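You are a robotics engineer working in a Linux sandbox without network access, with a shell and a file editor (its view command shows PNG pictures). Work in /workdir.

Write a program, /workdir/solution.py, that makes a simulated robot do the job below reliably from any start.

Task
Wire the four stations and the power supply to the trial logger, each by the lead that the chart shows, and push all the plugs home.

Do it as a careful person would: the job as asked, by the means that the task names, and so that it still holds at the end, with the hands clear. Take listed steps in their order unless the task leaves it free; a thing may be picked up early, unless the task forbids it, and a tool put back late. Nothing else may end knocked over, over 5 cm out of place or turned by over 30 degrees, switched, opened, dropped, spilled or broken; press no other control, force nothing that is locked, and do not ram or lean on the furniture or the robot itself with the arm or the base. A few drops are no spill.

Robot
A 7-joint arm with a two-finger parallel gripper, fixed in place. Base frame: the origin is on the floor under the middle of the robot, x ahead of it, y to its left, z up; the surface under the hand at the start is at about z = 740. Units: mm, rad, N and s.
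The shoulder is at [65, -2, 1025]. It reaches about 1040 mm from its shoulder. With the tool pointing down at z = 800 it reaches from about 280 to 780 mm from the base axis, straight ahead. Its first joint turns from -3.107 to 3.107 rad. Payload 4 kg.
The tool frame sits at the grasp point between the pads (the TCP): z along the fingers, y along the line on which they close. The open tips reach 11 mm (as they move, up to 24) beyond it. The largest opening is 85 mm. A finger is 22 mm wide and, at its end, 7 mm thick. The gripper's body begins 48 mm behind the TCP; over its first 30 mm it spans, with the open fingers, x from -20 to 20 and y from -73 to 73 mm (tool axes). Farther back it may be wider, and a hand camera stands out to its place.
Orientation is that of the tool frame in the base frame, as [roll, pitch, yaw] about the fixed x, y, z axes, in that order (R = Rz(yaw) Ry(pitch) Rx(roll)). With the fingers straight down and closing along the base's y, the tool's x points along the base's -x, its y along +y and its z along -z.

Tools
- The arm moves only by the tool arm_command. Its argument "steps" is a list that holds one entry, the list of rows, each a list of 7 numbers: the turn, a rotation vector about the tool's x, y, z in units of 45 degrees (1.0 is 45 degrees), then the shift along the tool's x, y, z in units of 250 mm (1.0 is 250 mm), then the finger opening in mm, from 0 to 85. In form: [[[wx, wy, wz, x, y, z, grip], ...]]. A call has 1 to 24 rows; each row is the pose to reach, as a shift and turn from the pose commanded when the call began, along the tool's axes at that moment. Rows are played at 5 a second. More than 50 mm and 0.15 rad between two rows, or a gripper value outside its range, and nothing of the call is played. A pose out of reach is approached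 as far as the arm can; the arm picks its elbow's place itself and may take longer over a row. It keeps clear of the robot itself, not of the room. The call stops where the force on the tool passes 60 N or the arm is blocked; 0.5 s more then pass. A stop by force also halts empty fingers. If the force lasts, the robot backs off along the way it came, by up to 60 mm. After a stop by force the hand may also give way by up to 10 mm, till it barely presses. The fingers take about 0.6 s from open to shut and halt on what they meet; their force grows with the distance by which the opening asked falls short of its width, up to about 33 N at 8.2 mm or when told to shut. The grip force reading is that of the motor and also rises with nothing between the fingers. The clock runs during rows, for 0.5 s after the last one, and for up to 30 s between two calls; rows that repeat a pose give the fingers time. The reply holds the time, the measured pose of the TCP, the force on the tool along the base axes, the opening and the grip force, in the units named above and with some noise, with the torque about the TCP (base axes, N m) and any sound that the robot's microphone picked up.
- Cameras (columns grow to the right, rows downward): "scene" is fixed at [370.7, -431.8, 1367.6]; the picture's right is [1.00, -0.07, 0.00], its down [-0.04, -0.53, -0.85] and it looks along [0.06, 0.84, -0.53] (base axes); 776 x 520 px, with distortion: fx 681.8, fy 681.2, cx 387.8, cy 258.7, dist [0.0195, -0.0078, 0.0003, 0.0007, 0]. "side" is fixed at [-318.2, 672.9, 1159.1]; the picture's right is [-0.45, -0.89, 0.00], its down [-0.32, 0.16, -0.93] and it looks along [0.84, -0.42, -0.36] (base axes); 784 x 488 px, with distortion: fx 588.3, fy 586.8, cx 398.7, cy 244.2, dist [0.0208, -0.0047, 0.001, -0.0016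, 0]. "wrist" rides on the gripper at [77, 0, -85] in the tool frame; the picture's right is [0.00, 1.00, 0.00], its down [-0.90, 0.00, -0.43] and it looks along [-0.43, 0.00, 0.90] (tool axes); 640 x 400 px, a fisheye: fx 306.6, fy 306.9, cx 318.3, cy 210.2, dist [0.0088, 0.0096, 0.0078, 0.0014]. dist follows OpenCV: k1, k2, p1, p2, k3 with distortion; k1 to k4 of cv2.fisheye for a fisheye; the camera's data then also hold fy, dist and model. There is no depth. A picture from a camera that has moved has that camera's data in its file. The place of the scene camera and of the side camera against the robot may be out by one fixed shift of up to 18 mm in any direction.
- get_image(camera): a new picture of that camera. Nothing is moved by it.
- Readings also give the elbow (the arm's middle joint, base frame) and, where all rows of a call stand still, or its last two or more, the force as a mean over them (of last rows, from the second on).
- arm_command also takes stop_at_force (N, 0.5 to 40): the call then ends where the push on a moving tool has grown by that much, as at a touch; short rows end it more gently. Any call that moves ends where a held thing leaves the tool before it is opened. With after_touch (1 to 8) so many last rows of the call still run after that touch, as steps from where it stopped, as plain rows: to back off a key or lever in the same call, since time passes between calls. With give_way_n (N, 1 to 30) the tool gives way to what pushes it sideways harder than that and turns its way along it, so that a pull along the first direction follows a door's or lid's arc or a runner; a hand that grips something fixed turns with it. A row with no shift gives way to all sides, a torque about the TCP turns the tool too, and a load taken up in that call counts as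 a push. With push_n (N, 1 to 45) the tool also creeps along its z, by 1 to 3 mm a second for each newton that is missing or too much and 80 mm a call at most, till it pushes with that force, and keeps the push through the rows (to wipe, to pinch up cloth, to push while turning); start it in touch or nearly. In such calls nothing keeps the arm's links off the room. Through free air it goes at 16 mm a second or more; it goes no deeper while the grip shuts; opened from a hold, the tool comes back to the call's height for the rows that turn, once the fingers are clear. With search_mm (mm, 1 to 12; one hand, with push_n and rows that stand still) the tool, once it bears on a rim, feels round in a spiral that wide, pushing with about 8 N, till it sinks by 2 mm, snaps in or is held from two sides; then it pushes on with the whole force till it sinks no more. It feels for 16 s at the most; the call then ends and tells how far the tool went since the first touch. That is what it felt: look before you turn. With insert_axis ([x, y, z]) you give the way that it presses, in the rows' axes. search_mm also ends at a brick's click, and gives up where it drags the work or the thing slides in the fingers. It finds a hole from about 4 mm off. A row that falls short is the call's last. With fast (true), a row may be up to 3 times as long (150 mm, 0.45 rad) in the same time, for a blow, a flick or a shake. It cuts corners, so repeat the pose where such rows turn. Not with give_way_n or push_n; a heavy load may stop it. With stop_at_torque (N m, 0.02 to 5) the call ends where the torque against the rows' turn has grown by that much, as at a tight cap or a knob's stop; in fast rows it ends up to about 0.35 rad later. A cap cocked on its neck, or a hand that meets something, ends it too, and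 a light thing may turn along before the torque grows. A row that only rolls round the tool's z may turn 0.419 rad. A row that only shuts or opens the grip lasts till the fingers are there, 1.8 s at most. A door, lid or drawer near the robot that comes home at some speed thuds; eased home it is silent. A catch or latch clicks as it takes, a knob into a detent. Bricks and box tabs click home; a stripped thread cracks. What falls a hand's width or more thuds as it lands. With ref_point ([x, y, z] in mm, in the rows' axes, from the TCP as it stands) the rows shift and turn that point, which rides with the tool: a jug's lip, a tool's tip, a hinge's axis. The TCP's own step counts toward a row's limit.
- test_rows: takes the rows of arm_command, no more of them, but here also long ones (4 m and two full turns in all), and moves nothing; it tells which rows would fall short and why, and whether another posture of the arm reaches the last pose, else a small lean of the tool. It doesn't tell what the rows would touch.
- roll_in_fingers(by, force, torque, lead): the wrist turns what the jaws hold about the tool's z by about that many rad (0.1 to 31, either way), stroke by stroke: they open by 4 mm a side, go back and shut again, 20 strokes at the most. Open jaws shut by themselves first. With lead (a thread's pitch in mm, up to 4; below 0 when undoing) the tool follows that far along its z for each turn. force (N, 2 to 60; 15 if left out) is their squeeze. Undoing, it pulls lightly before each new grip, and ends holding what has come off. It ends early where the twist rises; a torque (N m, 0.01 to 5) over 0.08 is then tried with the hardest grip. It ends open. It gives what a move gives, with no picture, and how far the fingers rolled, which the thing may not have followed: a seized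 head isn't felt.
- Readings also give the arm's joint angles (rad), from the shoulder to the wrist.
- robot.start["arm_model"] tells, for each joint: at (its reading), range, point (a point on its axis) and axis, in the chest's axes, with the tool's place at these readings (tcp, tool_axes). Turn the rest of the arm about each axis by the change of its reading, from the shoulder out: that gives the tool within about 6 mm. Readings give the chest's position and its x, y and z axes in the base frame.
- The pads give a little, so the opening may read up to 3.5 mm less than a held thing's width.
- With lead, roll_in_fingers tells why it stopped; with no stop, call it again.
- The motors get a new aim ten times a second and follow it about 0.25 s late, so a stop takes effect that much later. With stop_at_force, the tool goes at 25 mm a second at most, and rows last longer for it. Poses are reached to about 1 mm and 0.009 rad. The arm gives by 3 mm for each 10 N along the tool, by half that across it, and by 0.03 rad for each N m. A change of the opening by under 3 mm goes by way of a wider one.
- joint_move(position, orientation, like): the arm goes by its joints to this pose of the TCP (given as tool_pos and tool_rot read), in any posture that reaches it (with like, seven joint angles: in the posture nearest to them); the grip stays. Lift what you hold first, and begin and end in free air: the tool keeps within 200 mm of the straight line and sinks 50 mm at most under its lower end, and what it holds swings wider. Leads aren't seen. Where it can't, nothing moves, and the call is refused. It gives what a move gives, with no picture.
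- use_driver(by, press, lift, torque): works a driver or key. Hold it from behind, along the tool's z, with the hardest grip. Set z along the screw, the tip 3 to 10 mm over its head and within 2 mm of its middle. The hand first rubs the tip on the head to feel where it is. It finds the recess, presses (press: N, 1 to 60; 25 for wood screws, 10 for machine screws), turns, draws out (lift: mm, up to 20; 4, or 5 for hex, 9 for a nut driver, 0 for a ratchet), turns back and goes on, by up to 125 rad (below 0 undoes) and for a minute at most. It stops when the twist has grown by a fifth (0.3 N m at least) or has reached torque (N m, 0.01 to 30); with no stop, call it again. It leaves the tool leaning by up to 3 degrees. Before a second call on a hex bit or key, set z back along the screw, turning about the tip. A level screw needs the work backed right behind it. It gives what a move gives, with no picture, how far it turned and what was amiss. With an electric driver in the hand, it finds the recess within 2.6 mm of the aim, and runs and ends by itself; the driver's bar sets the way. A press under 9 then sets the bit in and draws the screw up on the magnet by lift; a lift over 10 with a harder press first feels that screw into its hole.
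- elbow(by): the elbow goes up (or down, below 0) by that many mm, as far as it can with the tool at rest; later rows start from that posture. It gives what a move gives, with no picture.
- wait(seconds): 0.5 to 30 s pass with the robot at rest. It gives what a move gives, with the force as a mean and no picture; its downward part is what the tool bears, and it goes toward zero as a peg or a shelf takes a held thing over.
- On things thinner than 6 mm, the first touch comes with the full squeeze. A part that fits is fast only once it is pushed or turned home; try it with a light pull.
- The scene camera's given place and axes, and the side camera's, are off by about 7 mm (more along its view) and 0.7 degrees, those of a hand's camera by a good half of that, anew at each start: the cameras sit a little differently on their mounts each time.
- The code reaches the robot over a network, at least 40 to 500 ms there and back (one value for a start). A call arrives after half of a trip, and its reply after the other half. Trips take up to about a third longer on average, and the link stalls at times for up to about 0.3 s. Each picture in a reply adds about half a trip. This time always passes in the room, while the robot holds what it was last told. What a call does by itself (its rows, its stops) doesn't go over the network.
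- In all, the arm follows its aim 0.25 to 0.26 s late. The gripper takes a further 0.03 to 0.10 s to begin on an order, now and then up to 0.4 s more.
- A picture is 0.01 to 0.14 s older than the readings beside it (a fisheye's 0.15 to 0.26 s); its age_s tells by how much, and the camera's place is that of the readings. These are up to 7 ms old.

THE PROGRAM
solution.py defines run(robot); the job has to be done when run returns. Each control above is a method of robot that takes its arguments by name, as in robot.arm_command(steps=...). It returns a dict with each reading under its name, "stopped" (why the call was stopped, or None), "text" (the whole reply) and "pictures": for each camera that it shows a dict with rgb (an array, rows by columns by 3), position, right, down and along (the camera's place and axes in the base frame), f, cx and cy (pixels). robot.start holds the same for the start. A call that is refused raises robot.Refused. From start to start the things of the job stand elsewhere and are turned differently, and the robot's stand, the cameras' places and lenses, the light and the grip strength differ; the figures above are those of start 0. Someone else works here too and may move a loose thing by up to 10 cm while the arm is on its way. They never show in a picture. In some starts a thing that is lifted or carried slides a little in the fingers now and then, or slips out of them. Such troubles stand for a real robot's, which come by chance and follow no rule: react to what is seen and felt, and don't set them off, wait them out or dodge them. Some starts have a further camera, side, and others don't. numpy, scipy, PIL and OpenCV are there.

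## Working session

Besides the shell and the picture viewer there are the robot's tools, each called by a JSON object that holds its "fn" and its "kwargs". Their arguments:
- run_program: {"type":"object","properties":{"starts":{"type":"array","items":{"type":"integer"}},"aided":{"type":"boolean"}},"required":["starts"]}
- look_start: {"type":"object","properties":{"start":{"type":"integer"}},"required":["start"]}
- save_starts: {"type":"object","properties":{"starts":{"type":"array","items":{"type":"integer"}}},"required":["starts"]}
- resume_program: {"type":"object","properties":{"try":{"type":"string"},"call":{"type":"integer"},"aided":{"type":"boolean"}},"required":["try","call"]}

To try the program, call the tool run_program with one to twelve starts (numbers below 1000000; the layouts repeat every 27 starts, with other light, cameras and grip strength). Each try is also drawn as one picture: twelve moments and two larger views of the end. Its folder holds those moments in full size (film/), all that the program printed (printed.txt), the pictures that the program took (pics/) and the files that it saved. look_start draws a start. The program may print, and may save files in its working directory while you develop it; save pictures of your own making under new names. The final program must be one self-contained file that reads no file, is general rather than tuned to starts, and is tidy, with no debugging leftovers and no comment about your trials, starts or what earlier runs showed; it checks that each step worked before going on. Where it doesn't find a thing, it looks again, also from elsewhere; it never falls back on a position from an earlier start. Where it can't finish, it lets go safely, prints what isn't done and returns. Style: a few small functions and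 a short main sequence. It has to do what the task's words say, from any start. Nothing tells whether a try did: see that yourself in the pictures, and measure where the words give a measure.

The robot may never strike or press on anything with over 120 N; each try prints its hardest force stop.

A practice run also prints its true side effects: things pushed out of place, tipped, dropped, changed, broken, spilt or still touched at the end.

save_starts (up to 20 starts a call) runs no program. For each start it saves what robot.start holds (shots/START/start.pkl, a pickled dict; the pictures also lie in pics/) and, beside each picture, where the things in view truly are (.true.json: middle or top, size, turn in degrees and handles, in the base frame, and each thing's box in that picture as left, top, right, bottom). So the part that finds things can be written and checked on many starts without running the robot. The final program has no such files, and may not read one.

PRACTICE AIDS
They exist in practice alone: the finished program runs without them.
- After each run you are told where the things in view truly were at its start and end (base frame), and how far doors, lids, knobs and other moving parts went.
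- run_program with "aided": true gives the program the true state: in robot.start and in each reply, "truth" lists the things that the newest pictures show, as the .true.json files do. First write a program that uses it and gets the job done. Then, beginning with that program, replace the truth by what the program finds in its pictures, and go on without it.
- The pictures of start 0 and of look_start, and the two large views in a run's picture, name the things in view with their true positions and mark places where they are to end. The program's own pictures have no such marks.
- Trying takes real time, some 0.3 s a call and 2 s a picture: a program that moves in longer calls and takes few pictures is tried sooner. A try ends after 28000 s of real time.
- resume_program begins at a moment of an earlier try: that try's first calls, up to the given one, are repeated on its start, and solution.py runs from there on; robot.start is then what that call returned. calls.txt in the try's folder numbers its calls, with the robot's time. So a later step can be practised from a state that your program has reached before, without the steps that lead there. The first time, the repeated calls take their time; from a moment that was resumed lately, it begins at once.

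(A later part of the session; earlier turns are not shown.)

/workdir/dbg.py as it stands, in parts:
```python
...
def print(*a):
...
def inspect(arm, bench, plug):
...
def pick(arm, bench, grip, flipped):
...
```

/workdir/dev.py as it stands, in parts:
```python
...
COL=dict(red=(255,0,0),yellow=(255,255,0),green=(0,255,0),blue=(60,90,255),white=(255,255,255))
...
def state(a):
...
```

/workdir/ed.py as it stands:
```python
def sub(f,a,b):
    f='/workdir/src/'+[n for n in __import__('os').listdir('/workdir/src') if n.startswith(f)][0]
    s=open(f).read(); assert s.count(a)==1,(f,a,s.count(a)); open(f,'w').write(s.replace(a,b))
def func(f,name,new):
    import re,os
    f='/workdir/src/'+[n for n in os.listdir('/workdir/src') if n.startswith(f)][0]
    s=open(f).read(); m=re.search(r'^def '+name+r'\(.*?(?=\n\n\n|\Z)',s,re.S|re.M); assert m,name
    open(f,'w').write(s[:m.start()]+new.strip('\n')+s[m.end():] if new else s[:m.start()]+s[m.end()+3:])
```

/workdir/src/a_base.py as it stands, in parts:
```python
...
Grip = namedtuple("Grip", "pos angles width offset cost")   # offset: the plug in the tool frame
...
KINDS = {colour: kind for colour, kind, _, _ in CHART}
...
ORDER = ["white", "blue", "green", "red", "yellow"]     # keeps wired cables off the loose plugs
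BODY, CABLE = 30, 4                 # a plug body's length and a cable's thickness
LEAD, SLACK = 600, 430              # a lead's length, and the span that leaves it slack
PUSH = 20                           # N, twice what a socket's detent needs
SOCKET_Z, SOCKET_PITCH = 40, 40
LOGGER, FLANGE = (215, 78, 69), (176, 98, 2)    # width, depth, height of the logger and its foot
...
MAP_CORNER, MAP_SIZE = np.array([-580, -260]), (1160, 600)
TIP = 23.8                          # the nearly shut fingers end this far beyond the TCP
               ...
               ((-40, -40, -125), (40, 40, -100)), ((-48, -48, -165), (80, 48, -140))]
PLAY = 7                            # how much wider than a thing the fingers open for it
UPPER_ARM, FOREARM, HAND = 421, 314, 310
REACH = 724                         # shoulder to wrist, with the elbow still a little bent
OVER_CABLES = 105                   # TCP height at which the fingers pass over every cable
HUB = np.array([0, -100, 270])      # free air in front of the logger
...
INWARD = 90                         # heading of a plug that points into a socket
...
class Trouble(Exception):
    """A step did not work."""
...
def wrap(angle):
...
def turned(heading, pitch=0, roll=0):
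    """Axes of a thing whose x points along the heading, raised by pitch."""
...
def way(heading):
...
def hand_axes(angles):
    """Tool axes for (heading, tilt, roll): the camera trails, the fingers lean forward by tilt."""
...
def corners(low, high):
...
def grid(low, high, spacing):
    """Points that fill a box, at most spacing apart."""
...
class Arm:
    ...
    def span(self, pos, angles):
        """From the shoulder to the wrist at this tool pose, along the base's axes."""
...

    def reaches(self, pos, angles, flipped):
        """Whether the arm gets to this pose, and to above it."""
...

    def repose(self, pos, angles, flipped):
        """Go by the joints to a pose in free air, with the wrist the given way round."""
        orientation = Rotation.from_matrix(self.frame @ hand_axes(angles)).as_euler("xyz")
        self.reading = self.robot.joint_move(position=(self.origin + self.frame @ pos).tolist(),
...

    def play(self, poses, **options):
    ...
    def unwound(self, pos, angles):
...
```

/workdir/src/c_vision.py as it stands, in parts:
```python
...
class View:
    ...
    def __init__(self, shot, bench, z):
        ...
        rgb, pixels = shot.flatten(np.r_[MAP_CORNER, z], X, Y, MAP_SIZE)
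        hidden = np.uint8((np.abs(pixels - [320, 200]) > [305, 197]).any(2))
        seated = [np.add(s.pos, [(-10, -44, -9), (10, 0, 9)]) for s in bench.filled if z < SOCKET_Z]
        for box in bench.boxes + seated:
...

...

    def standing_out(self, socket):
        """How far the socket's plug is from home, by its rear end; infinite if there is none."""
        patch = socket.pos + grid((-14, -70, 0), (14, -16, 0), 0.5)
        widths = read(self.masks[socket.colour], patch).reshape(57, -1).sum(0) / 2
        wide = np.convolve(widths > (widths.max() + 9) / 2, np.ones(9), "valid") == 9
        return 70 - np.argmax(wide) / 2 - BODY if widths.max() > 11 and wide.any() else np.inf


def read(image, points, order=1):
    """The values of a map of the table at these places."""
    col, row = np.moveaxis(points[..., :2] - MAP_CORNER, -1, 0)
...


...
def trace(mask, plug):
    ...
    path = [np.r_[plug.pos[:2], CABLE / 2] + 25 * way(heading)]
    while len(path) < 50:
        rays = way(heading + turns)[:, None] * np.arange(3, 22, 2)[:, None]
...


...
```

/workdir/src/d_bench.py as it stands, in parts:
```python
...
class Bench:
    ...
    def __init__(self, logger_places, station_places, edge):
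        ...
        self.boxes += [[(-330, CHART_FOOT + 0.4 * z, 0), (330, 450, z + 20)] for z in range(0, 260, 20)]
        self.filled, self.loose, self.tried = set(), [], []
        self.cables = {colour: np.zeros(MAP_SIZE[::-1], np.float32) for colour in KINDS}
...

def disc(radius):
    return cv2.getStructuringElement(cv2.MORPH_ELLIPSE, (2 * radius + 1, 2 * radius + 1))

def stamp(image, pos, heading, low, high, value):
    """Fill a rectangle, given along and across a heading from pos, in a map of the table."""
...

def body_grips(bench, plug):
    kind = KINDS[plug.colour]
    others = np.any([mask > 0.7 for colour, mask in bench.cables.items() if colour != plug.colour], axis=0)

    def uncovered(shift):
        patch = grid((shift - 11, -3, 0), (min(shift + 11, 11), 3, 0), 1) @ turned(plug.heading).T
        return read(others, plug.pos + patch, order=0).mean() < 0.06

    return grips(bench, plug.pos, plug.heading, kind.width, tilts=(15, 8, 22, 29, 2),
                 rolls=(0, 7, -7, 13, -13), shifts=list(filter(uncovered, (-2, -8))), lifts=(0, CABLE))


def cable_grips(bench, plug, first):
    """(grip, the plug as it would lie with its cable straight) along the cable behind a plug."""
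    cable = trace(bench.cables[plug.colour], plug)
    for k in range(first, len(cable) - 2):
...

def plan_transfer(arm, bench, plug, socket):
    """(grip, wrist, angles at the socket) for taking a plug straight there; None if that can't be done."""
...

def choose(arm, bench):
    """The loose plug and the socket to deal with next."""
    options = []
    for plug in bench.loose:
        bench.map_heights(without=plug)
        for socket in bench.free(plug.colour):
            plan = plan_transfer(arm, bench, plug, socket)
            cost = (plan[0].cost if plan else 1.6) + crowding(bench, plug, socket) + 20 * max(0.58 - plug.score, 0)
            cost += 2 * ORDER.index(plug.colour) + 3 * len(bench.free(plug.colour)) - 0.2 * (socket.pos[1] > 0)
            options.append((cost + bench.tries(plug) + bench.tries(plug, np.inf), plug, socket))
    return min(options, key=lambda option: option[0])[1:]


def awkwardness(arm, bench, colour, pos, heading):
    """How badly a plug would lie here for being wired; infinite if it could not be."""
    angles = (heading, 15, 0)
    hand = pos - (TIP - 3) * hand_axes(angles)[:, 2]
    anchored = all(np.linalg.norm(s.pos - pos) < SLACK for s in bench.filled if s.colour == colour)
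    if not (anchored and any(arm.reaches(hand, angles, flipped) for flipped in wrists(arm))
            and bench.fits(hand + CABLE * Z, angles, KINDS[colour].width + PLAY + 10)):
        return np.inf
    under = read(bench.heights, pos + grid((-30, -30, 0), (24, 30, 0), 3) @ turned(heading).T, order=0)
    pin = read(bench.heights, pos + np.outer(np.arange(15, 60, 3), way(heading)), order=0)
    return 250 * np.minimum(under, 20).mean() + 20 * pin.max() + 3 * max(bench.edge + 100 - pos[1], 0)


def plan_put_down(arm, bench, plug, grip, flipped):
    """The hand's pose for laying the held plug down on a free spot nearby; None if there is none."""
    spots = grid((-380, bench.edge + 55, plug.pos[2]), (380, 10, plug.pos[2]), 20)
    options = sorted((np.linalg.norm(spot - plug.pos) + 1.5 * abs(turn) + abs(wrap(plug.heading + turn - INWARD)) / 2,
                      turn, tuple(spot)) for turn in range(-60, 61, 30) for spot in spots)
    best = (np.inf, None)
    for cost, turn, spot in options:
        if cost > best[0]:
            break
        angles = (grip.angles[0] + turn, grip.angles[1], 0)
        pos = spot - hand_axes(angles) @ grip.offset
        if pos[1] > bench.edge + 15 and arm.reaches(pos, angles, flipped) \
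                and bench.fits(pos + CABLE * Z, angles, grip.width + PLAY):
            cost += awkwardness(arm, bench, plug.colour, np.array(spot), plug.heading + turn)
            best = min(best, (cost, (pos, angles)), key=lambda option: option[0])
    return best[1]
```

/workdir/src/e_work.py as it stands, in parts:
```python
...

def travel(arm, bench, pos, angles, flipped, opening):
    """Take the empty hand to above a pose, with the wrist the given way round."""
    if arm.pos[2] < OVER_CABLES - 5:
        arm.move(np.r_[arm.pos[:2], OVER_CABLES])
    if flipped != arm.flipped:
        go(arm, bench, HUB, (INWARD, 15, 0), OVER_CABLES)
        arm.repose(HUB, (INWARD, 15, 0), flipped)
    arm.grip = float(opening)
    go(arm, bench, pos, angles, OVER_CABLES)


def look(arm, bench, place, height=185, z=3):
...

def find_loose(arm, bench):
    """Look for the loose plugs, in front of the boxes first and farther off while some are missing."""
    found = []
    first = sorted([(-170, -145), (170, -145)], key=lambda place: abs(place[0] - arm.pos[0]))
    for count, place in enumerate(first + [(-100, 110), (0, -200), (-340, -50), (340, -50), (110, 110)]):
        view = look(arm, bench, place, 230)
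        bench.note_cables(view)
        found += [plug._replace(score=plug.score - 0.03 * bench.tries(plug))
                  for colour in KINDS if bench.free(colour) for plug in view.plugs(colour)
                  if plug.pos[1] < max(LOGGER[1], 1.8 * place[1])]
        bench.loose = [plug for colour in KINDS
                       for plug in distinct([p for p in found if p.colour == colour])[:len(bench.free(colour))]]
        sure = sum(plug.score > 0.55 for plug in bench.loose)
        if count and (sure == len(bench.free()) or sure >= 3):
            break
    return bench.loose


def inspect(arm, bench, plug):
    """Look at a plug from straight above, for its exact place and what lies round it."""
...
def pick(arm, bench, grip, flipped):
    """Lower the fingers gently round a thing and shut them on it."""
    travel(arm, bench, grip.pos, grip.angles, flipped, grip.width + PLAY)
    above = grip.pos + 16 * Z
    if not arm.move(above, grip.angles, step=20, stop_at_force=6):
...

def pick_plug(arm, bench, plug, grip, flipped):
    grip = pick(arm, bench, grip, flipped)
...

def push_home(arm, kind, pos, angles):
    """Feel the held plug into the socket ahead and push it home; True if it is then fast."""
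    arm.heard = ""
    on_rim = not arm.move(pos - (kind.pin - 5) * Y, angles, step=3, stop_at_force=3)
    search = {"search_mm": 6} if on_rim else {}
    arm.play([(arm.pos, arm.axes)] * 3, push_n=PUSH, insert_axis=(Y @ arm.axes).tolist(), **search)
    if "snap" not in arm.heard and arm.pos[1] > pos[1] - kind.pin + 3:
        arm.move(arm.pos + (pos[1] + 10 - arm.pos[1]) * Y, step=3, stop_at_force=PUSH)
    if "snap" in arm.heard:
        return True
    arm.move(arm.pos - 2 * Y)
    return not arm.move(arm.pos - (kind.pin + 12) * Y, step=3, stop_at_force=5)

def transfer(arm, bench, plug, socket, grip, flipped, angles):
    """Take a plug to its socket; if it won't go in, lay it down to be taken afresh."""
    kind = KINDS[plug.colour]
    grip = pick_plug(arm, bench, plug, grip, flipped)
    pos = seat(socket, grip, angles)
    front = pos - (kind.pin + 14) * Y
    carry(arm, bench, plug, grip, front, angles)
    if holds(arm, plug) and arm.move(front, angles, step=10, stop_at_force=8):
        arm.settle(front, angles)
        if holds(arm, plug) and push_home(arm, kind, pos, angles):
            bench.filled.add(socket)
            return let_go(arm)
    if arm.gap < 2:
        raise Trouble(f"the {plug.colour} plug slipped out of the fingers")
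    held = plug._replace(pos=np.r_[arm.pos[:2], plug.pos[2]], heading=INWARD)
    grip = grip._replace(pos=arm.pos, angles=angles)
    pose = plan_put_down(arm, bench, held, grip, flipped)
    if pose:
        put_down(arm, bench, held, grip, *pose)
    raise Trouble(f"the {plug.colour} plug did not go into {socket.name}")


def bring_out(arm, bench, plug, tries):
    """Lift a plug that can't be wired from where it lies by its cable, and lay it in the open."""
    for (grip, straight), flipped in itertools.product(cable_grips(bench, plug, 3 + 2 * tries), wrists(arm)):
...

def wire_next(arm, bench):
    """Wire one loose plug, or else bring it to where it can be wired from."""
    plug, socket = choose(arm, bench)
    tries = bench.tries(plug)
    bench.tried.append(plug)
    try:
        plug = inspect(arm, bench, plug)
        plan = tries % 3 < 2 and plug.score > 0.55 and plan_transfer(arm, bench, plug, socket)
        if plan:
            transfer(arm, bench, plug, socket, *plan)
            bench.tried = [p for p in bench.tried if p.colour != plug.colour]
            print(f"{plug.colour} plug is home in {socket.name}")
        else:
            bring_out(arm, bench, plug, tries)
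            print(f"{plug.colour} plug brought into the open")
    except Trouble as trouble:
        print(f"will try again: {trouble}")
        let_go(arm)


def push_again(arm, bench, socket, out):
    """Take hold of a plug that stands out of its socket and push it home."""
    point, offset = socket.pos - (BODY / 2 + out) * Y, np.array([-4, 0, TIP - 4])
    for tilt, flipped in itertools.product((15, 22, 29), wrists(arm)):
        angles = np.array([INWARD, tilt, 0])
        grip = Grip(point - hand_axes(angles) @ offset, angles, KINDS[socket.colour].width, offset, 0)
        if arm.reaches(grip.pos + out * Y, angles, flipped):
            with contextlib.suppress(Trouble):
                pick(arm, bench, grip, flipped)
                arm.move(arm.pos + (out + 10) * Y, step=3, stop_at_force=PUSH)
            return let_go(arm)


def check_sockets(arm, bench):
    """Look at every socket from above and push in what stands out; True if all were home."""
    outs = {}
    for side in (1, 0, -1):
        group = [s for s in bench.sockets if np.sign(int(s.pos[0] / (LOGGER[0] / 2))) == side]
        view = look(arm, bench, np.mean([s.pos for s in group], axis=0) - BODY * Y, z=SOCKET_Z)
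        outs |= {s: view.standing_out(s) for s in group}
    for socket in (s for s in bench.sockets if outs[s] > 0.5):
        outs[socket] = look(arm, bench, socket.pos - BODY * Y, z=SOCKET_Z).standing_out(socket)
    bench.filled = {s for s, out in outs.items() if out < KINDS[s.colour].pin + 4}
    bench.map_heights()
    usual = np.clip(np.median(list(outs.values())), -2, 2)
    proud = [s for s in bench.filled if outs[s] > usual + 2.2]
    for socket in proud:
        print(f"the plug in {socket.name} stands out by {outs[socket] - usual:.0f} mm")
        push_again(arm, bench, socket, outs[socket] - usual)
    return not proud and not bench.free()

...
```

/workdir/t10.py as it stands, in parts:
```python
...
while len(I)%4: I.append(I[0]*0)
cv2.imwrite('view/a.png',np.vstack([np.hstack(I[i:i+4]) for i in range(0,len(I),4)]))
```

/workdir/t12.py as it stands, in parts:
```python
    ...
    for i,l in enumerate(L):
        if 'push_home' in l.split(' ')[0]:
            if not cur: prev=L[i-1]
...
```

```bash
cd /workdir && cp -r src src_v1 && python3 - <<'E'
from ed import *
sub('a','''PLAY = 7 ''','''CAMERA = np.array([77, 0, -85])     # the hand camera in the tool frame
PLAY = 7 ''')
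sub('a','''    def reaches(self, pos, angles, flipped):''','''    def sweeps(self, pos, angles):
        """Whether the straight way to this pose stays within reach."""
        turn = self.unwound(pos, angles) - self.angles
        spans = [self.span(self.pos + share * (pos - self.pos), self.angles + share * turn)
                 for share in np.linspace(0, 1, 12)]
        return np.linalg.norm(spans, axis=1).max() < REACH + 3

    def reaches(self, pos, angles, flipped):''')
sub('c','''        hidden = np.uint8((np.abs(pixels - [320, 200]) > [305, 197]).any(2))
''','''        across, down = np.moveaxis(np.abs(pixels - [320, 200]), -1, 0)
        fingers = (pixels[..., 1] > 250) & (np.abs(across - 170) < 95)
        hidden = np.uint8((across > 305) | (down > 197) | fingers)
''')
s=open('src/c_vision.py').read()
a=s.index('    def standing_out'); b=s.index('def read(')
s=s[:a]+'''    def standing_out(self, socket):
        """How far the socket's plug is from home, by its rear end; infinite if none is seen."""
        patch = socket.pos + grid((-12, -70, 0), (12, -12, 0), 0.5)
        widths = read(self.masks[socket.colour], patch).reshape(49, -1).sum(0) / 2
        wide = np.convolve(widths > (KINDS[socket.colour].width + 9) / 2, np.ones(17), "valid") == 17
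        slant = (socket.pos - BODY * Y - self.shot.pos) / (self.z - self.shot.pos[2])
        return 70 - np.argmax(wide) / 2 - BODY - 5 * abs(slant[1]) if wide.any() else np.inf


'''+s[b:]
s=s.replace("while len(path) < 50:","while len(path) < 24:")
open('src/c_vision.py','w').write(s)

s=open('src/d_bench.py').read()
a=s.index('        self.filled, self.loose, self.tried'); b=s.index('def disc(')
s=s[:a]+'''        self.filled, self.loose, self.tried, self.gripped = set(), [], [], []
        self.cables = {colour: np.zeros(MAP_SIZE[::-1], np.float32) for colour in KINDS}
        self.map_heights()

    def free(self, colour=None):
        return [s for s in self.sockets if s not in self.filled and colour in (None, s.colour)]

    def tries(self, plug, within=20):
        """How often a plug of this lead has been tried here since one was last wired."""
        return sum(p.colour == plug.colour and np.linalg.norm(p.pos - plug.pos) < within
                   for p in self.tried)

    def note_cables(self, view, afresh=False):
        for colour, mask in view.masks.items():
            self.cables[colour] = np.where(view.near, mask, 0 if afresh else self.cables[colour])

    def map_heights(self, without=None):
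        """Draw anew the maps of what is solid and of the cables, leaving out one loose plug."""
        masks = {colour: np.float32(mask > 0.7) for colour, mask in self.cables.items()}
        self.heights = np.zeros(MAP_SIZE[::-1], np.float32)
        for plug in self.loose:
            kind, place = KINDS[plug.colour], (plug.pos, plug.heading)
            if plug is without:
                stamp(masks[plug.colour], *place, -30, 19, kind.width / 2 + 3, 0)
                stamp(masks["white"], *place, 15, 19 + kind.pin, kind.width / 2, 0)
            else:
                stamp(self.heights, *place, -24, BODY / 2 + kind.pin, 2, 10)
                stamp(self.heights, *place, -15, 15, kind.width / 2 - 2, kind.height)
        for socket in self.filled:
            stamp(self.heights, socket.pos, INWARD, -55, 0, 10, SOCKET_Z + 9)
        for (left, front, _), (right, back, top) in sorted(self.boxes, key=lambda box: box[1][2]):
            stamp(self.heights, (left + right) / 2 * X, INWARD, front - 2, back + 2,
                  (right - left) / 2 + 2, top + 3)
        self.clutter = cv2.GaussianBlur(np.max(list(masks.values()), axis=0), (0, 0), 1.5)

    def clear(self, points):
        return bool((points[..., 2] > read(self.heights, points, order=0)).all())

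    def fits(self, pos, angles, opening):
        """Whether the hand has room at this pose."""
        return self.clear(pos + hand_points(opening) @ hand_axes(angles).T)

    def snag(self, pos, angles, opening):
        """The risk that the fingers come down on a cable, which may lie flat or hang in the air."""
        points = pos + hand_points(opening) @ hand_axes(angles).T
        weights = np.interp(points[:, 2], [3.5, 5, 40, 50], [1, 0.35, 0.15, 0])
        return (weights * read(self.clutter, points) ** 2).max()


'''+s[s.index('def stamp('):]
open('src/d_bench.py','w').write(s)
func('d','stamp','''
def stamp(image, pos, heading, start, end, half_width, value):
    """Fill a strip that runs along a heading through pos, in a map of the table."""
    outline = corners((start, -half_width), (end, half_width))[[0, 1, 3, 2]]
    outline = outline @ turned(heading)[:2, :2].T + pos[:2] - MAP_CORNER
    cv2.fillConvexPoly(image, np.int32(outline.round()), float(value))
''')
func('d','grips','''
def grips(bench, point, heading, width, tilts, rolls=(0,), shifts=(0,), lifts=(0,)):
    """The grips with room for the hand on a thing that lies at point; the first choices cost least."""
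    opening = width + PLAY
    tips = corners((-11, -opening / 2 - 7, TIP), (11, opening / 2 + 7, TIP))
    for tilt, roll in itertools.product(tilts, rolls):
        angles = np.array([heading, tilt, roll], float)
        axes = hand_axes(angles)
        for shift, lift, side in itertools.product(shifts, lifts, (0, 2, -2)):
            depth = TIP + (0.8 + lift - point[2] - (tips @ axes[2]).min()) / axes[2, 2]
            pos = point + shift * way(heading) + axes @ [0, side, depth - TIP]
            if depth > -1.3 and bench.fits(pos, angles, opening):
                cost = np.abs([tilt - tilts[0], roll, shift - shifts[0], lift, side]) @ GRIP_COSTS
                cost += 4 * bench.snag(pos, angles, opening)
                cost += 1.5 * sum(np.linalg.norm(pos - earlier) < 4.5 for earlier in bench.gripped)
                yield Grip(pos, angles, width, (point - pos) @ axes, cost)
''')
sub('a','''UPPER_ARM, FOREARM''','''GRIP_COSTS = [1 / 40, 1 / 30, 1 / 16, 1 / 15, 1 / 10]   # of tilt, roll, shift, lift and side step
UPPER_ARM, FOREARM''')
func('d','body_grips','''
def body_grips(bench, plug):
    """The grips on a plug's body where no other lead lies over it, the best first."""
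    kind = KINDS[plug.colour]
    others = np.any([m > 0.7 for colour, m in bench.cables.items() if colour != plug.colour], axis=0)

    def uncovered(shift):
        patch = grid((shift - 11, -3, 0), (min(shift + 11, 11), 3, 0), 1) @ turned(plug.heading).T
        return read(others, plug.pos + patch, order=0).mean() < 0.06

    rolls = (0, 7, -7, 13, -13) + (19, -19) * kind.round
    shifts = list(filter(uncovered, (-2, -8, -13)))
    found = grips(bench, plug.pos, plug.heading, kind.width, (15, 8, 22, 29, 2), rolls, shifts, (0, CABLE))
    return sorted(found, key=lambda grip: grip.cost)
''')
func('d','cable_grips','''
def cable_grips(bench, plug):
    """The grips on the cable behind a plug, the best first; the plug counts as straight ahead."""
    cable, found = trace(bench.cables[plug.colour], plug), []
    for k in range(2, len(cable) - 1):
        (x, y, _), length = cable[k - 1] - cable[k + 1], 25 + 6 * k
        heading = np.degrees(np.arctan2(y, x))
        straight = np.r_[cable[k][:2], plug.pos[2]] + length * way(heading)
        for turn, width in itertools.product((0, 180), (CABLE + 5, CABLE)):
            for grip in grips(bench, cable[k], heading + turn, width, (2, 10)):
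                cost = grip.cost + abs(length - 43) / 60 + 0.5 * (width == CABLE) + turn / 900
                offset = (straight - grip.pos) @ hand_axes(grip.angles)
                found.append(grip._replace(offset=offset, cost=cost))
    return sorted((g for g in found if g.pos[1] > bench.edge + 5), key=lambda grip: grip.cost)
''')
func('d','plan_transfer','''
def plan_transfer(arm, bench, found, socket):
    """(grip, wrist, angles at the socket) for the first of these grips that will do; or None."""
    for grip, flipped in itertools.product(found, wrists(arm)):
        if arm.reaches(grip.pos, grip.angles, flipped):
            if angles := seat_angles(arm, bench, grip, socket, flipped):
                return grip, flipped, angles
    return None
''')
func('d','choose','''
def choose(arm, bench):
    """The loose plug and the socket to deal with next."""
    options = []
    for plug in bench.loose:
        bench.map_heights(without=plug)
        found, free = body_grips(bench, plug), bench.free(plug.colour)
        doubt = 20 * max(0.58 - plug.score, 0) + bench.tries(plug) + bench.tries(plug, np.inf)
        for socket in free:
            plan = plan_transfer(arm, bench, found[:20], socket)
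            cost = min(plan[0].cost if plan else np.inf, 1.6) + crowding(bench, plug, socket) + doubt
            cost += 2 * ORDER.index(plug.colour) + 3 * len(free) - 0.2 * (socket.pos[1] > 0)
            options.append((cost, plug, socket))
    return min(options, key=lambda option: option[0])[1:]
''')
func('d','awkwardness','''
def awkwardness(arm, bench, colour, pos, heading):
    """How badly a plug would lie here for being wired; infinite if it could not be."""
    angles = (heading, 15, 0)
    hand = pos - (TIP - 3) * hand_axes(angles)[:, 2]
    slack = all(np.linalg.norm(s.pos - pos) < SLACK for s in bench.filled if s.colour == colour)
    if not (slack and any(arm.reaches(hand, angles, flipped) for flipped in wrists(arm))
            and bench.fits(hand + CABLE * Z, angles, KINDS[colour].width + PLAY + 10)):
        return np.inf
    near = pos + grid((-30, -30, 0), (24, 30, 0), 3) @ turned(heading).T
    round_about = pos + grid((-60, -60, 0), (70, 60, 0), 5) @ turned(heading).T
    return (1000 * read(bench.clutter, near).mean() + 3 * max(bench.edge + 100 - pos[1], 0)
            + 60 * np.minimum(read(bench.heights, round_about, order=0), 20).mean())
''')
func('d','plan_put_down','''
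def plan_put_down(arm, bench, plug, grip, flipped):
    """The hand's pose for laying the held plug down on a free spot nearby; None if there is none."""
    heading = grip.angles[0] + 180 * (grip.offset[0] > BODY)
    spots = grid((-380, bench.edge + 55, plug.pos[2]), (380, 10, plug.pos[2]), 20)
    options = sorted((np.linalg.norm(spot - plug.pos) + 1.5 * abs(turn)
                      + abs(wrap(heading + turn - INWARD)) / 2, turn, tuple(spot))
                     for turn in range(-90, 91, 30) for spot in spots)
    best = (np.inf, None)
    for cost, turn, spot in options:
        if cost > best[0]:
            break
        angles = (grip.angles[0] + turn, grip.angles[1], 0)
        pos = spot - hand_axes(angles) @ (grip.offset * [1, 0, 1])
        if pos[1] > bench.edge + 15 and np.linalg.norm(spot - plug.pos) > 30 \\
                and arm.reaches(pos, angles, flipped) \\
                and bench.fits(pos + CABLE * Z, angles, grip.width + PLAY):
            cost += awkwardness(arm, bench, plug.colour, np.array(spot), heading + turn)
            best = min(best, (cost, (pos, angles)), key=lambda option: option[0])
    return best[1]
''')

func('e','travel','''
def travel(arm, bench, pos, angles, flipped, opening):
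    """Take the empty hand to above a pose, with the wrist the given way round."""
    if arm.pos[2] < OVER_CABLES - 5:
        arm.move(np.r_[arm.pos[:2], OVER_CABLES])
    if flipped != arm.flipped or not arm.sweeps(np.r_[pos[:2], max(pos[2], OVER_CABLES)], angles):
        go(arm, bench, HUB, arm.angles, OVER_CABLES)
        arm.repose(HUB, (angles[0], 10, 0), flipped)
    arm.grip = float(opening)
    go(arm, bench, pos, angles, OVER_CABLES)
''')
sub('e','''        go(arm, bench, HUB, arm.angles, OVER_CABLES)
        arm.repose(HUB, (angles[0], 10, 0), flipped)''','''        go(arm, bench, HUB, (INWARD, 15, 0), OVER_CABLES)
        if flipped != arm.flipped:
            arm.repose(HUB, (INWARD, 15, 0), flipped)''')
func('e','look','''
def look(arm, bench, place, height=270, z=3):
    """A view of a place from straight above, or from as near to that as the camera gets."""
    outward = (place - arm.base) * [1, 1, 0] / np.linalg.norm((place - arm.base)[:2])
    turns = (0, -20, 20, -55, 55, -90, 90)
    for short, tilt, turn, flipped in itertools.product(range(0, 300, 20), (0, 15, 28), turns, wrists(arm)):
        angles, camera = (INWARD + turn, tilt, 0), np.r_[place[:2], height] - short * outward
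        pos = camera - hand_axes(angles) @ CAMERA
        ahead = np.degrees(np.arctan2(short * outward @ way(angles[0]), height - z)) - tilt
        if -5 < ahead < 30 and arm.reaches(pos, angles, flipped) and bench.fits(pos - 10 * Z, angles, 85):
            travel(arm, bench, pos, angles, flipped, 85)
            return View(arm.shoot(), bench, z)
    raise Trouble("the camera can't be brought over the table")
''')
func('e','find_loose','''
def find_loose(arm, bench):
    """Look for the loose plugs, in front of the boxes first and farther off while some are missing."""
    found = []
    places = sorted([(-170, -145), (170, -145)], key=lambda place: abs(place[0] - arm.pos[0]))
    places += [(-100, 110), (0, -200), (-340, -50), (340, -50), (110, 110)]
    for count, (x, y) in enumerate(places):
        view = look(arm, bench, np.array([x, y, 0]), 315)
        bench.note_cables(view, afresh=not count)
        found += [plug._replace(score=plug.score - 0.03 * bench.tries(plug))
                  for colour in KINDS if bench.free(colour) for plug in view.plugs(colour)
                  if plug.pos[1] < max(LOGGER[1], 1.8 * y)]
        bench.loose = [plug for colour in KINDS for plug in
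                       distinct([p for p in found if p.colour == colour])[:len(bench.free(colour))]]
        sure = sum(plug.score > 0.55 for plug in bench.loose)
        if count and sure >= min(len(bench.free()), 3):
            break
    return bench.loose
''')
sub('e','''    travel(arm, bench, grip.pos, grip.angles, flipped, grip.width + PLAY)
    above''','''    bench.gripped.append(grip.pos)
    travel(arm, bench, grip.pos, grip.angles, flipped, grip.width + PLAY)
    above''')
func('e','carry','''
def slide_out(arm, bench, plug):
    """Draw the held plug along the table from under the plugs that are seated above it."""
    spine = plug.pos + np.outer(np.arange(-25, BODY / 2 + KINDS[plug.colour].pin), way(plug.heading))
    rears = [s.pos[1] - 2 * BODY for s in bench.filled
             if (np.abs(spine - s.pos + BODY * Y)[:, :2] < (13, BODY)).all(1).any()]
    if rears:
        arm.move(arm.pos + (min(rears) - spine[:, 1].max()) * Y + CABLE * Z, step=5, stop_at_force=8)


def carry(arm, bench, plug, grip, pos, angles):
    """Take the held plug, low, to above a pose of the hand; if it is held back, lay it down again."""
    front = BODY / 2 + KINDS[plug.colour].pin
    if abs(grip.offset[0]) < BODY:
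        load = grid((-25, -8, -7), (front, 8, -7), 8) @ hand_axes((0, grip.angles[1], 0)) + grip.offset
    else:       # held by its cable, it droops or hangs
        load = way(np.arange(0, 181, 15))[:, [0, 2, 1]] * (abs(grip.offset[0]) + front) + TIP * Z
    slide_out(arm, bench, plug)
    start = arm.pos, arm.angles
    try:
        go(arm, bench, pos, angles, max(pos[2], grip.pos[2]) + 22, load)
    except Trouble:
        if arm.gap < 1:
            raise Trouble(f"the {plug.colour} lead slipped out of the fingers") from None
        arm.move(np.r_[start[0][:2], arm.pos[2]], start[1])
        arm.move(*start, step=10, stop_at_force=3)
        raise
''')
func('e','push_home','''
def push_home(arm, kind, pos, angles):
    """Feel the held plug into the socket ahead and push it; True if it snaps in."""
    arm.heard = ""
    if not arm.move(pos - (kind.pin - 5) * Y, angles, step=3, stop_at_force=3):
        arm.play([(arm.pos, arm.axes)] * 3, push_n=PUSH, insert_axis=(Y @ arm.axes).tolist(), search_mm=6)
    for force in (PUSH, 1.5 * PUSH):
        if "snap" not in arm.heard and arm.pos[1] > pos[1] - kind.pin + 3:
            arm.move(arm.pos + (pos[1] + 12 - arm.pos[1]) * Y, angles, step=3, stop_at_force=force)
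    return "snap" in arm.heard
''')
func('e','transfer','''
def transfer(arm, bench, plug, socket, grip, flipped, angles):
    """Take a plug to its socket; if it won't go in, lay it down to be taken afresh."""
    kind = KINDS[plug.colour]
    grip = pick(arm, bench, grip, flipped)
    if not holds(arm, kind):
        raise Trouble(f"the {plug.colour} plug is not rightly in the fingers (gap {arm.gap} mm)")
    pos = seat(socket, grip, angles)
    front = pos - (kind.pin + 14) * Y
    carry(arm, bench, plug, grip, front, angles)
    if holds(arm, kind) and arm.move(front, angles, step=10, stop_at_force=8):
        arm.settle(front, angles)
        if holds(arm, kind) and push_home(arm, kind, pos, angles):
            bench.filled.add(socket)
            return let_go(arm)
        arm.move(arm.pos + (front[1] - arm.pos[1]) * Y, step=5)
    if arm.gap < 1:
        raise Trouble(f"the {plug.colour} plug slipped out of the fingers")
    held = plug._replace(pos=np.r_[arm.pos[:2], plug.pos[2]], heading=INWARD)
    grip = grip._replace(pos=arm.pos, angles=angles)
    if pose := plan_put_down(arm, bench, held, grip, flipped):
        put_down(arm, bench, held, grip, *pose)
    raise Trouble(f"the {plug.colour} plug did not go into {socket.name}")
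''')
func('e','pick_plug','')
func('e','holds','''
def holds(arm, kind):
    return abs(arm.gap - kind.width) < 1.6
''')
func('e','bring_out','''
def bring_out(arm, bench, plug):
    """Lift a plug that can't be wired from where it lies by its cable, and lay it in the open."""
    bench.note_cables(look(arm, bench, plug.pos - 70 * way(plug.heading)))
    bench.map_heights(without=plug)
    options = [(grip, flipped) for grip in cable_grips(bench, plug) for flipped in wrists(arm)
               if arm.reaches(grip.pos, grip.angles, flipped)]
    for grip, flipped in options[:30:3]:
        if pose := plan_put_down(arm, bench, plug, grip, flipped):
            grip = pick(arm, bench, grip, flipped)
            if not 1 < arm.gap < 2 * CABLE + 2:
                raise Trouble(f"the {plug.colour} cable is not rightly in the fingers (gap {arm.gap} mm)")
            return put_down(arm, bench, plug, grip, *pose)
    raise Trouble(f"there is no room to take hold of the {plug.colour} lead")
''')
func('e','wire_next','''
def wire_next(arm, bench):
    """Wire one loose plug, or else bring it to where it can be wired from."""
    plug, socket = choose(arm, bench)
    tries = bench.tries(plug)
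    bench.tried.append(plug)
    try:
        plug = inspect(arm, bench, plug)
        found = [grip for grip in body_grips(bench, plug) if grip.cost < 2 + tries]
        plan = tries % 3 < 2 and plug.score > 0.55 and plan_transfer(arm, bench, found, socket)
        if plan:
            transfer(arm, bench, plug, socket, *plan)
            bench.tried = [p for p in bench.tried if p.colour != plug.colour]
            print(f"{plug.colour} plug is home in {socket.name}")
        else:
            bring_out(arm, bench, plug)
            print(f"{plug.colour} plug brought into the open")
    except Trouble as trouble:
        print(f"will try again: {trouble}")
        let_go(arm)
''')
func('e','push_again','''
def push_again(arm, bench, socket, out):
    """Feel for a plug that stands out of its socket and push it home; False if none is there."""
    kind, offset = KINDS[socket.colour], np.array([-4, 0, TIP - 4])
    for tilt, flipped in itertools.product((15, 22, 29), wrists(arm)):
        angles = np.array([INWARD, tilt, 0])
        pos = socket.pos - (BODY / 2 + out) * Y - hand_axes(angles) @ offset
        if arm.reaches(pos + out * Y, angles, flipped):
            there = True
            with contextlib.suppress(Trouble):
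                pick(arm, bench, Grip(pos, angles, kind.width, offset, 0), flipped)
                if there := arm.gap > CABLE + 2:
                    arm.move(arm.pos + (out + 12) * Y, step=3, stop_at_force=1.2 * PUSH)
            let_go(arm)
            return there
    return True
''')
func('e','check_sockets','''
def check_sockets(arm, bench):
    """Look at every wired socket from above and push in what stands out; True if all were home."""
    outs = {}
    for socket in sorted(bench.filled, key=lambda s: -s.pos[0]):
        if outs.get(socket, np.inf) > 1:
            view = look(arm, bench, socket.pos - 45 * Y, z=SOCKET_Z)
            outs |= {s: view.standing_out(s) for s in bench.filled
                     if abs(s.pos[0] - socket.pos[0]) < 90 and outs.get(s, np.inf) > 1}
    usual = np.clip(np.median([*outs.values(), 0]), -2, 2)
    doubtful = {s: out - usual for s, out in outs.items() if out > usual + 2.2}
    for socket, out in doubtful.items():
        print(f"the plug in {socket.name} does not look home")
        if not push_again(arm, bench, socket, out if out < KINDS[socket.colour].pin else 0):
            bench.filled.remove(socket)
    return not doubtful and not bench.free()
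''')
sub('a','''Rotation.from_matrix(self.frame @ hand_axes(angles)).as_euler("xyz")''','''Rotation.from_matrix(self.frame @ hand_axes(angles)).as_euler("xyz")''')
E
cat > t11.py <<'E'
from dev import *
ims=[]
for a in sys.argv[1:]:
    arm,b,p=state(a); c=trace(b.cables[p.colour],p); t=time.time()
    im=sum(b.cables[k][...,None]*COL[k] for k in COL).clip(0,255)*0.6+np.where(b.heights>20,90,b.heights*5)[...,None]
    im=cv2.resize(im.clip(0,255).astype(np.uint8),None,fx=2,fy=2,interpolation=cv2.INTER_NEAREST)
    B=body_grips(b,p); t1=time.time()-t; G=[(g,f) for g in cable_grips(b,p) for f in wrists(arm) if arm.reaches(g.pos,g.angles,f)]
    px=lambda q:tuple(map(int,(q[:2]-MAP_CORNER)*2))
    for q in c: cv2.circle(im,px(q),1,(255,0,255),-1)
    def draw(g,col):
        for sg in (1,-1):
            o=g.width+PLAY; P=g.pos+corners((-11,sg*o/2,TIP),(11,sg*(o/2+7),TIP))[[0,2,6,4]]@hand_axes(g.angles).T
            cv2.polylines(im,[np.int32([px(q) for q in P])],True,col,1)
    txt=''
    if B: draw(B[0],(255,160,0)); txt+=f' body {B[0].angles} {B[0].offset} {B[0].cost:.1f}'
    if G:
        g,f=G[0]; draw(g,(0,255,255)); txt+=f' pinch L{g.offset[0]:.0f} w{g.width} {g.cost:.1f}'; pose=plan_put_down(arm,b,p,g,f)
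        if pose: cv2.line(im,px(pose[0]),px(pose[0]+hand_axes(pose[1])@g.offset),(255,255,255),2); cv2.circle(im,px(pose[0]),5,(0,255,255),1)
    x,y=np.int32((p.pos[:2]-MAP_CORNER)*2); x=np.clip(x-320,0,1680); y=np.clip(y-300,60,760)
    im=np.ascontiguousarray(im[y:y+440,x:x+640][::-1]); cv2.putText(im,a,(5,18),0,.55,(255,0,255),2); ims.append(im)
    print(a,'trace',len(c),txt,f'{t1:.1f}s {time.time()-t:.1f}s')
while len(ims)%3 and len(ims)>3: ims.append(ims[0]*0)
cv2.imwrite('view/a.png',np.vstack([np.hstack(ims[i:i+3]) for i in range(0,len(ims),3)])[...,::-1])
E
python3 t11.py 014_3:16 014_11:28 014_11:31 014_19:56 014_7:45 014_12:31 014_21:19 014_21:39 014_12:49
```

```text
014_3:16 trace 22  pinch L-43 w9 1.1 0.3s 0.7s
014_11:28 trace 24  pinch L-43 w9 2.7 0.1s 0.7s
014_11:31 trace 24  pinch L-43 w4 1.6 0.1s 0.8s
014_19:56 trace 9  pinch L-67 w9 1.6 0.1s 0.2s
014_7:45 trace 24  0.2s 0.3s
014_12:31 trace 24  body [ -8.5   8.  -19. ] [-2.   0.  25.1] 0.8 pinch L-108 w9 1.9 0.2s 0.4s
014_21:19 trace 11  body [153.2   2.   19. ] [-13.    0.   24.1] 1.7 0.1s 0.2s
014_21:39 trace 24  pinch L-97 w9 1.5 0.2s 0.9s
014_12:49 trace 24  body [38.7 15.   0. ] [-1.9  0.  25. ] 1.5 pinch L-43 w9 0.4 0.2s 0.8s
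```

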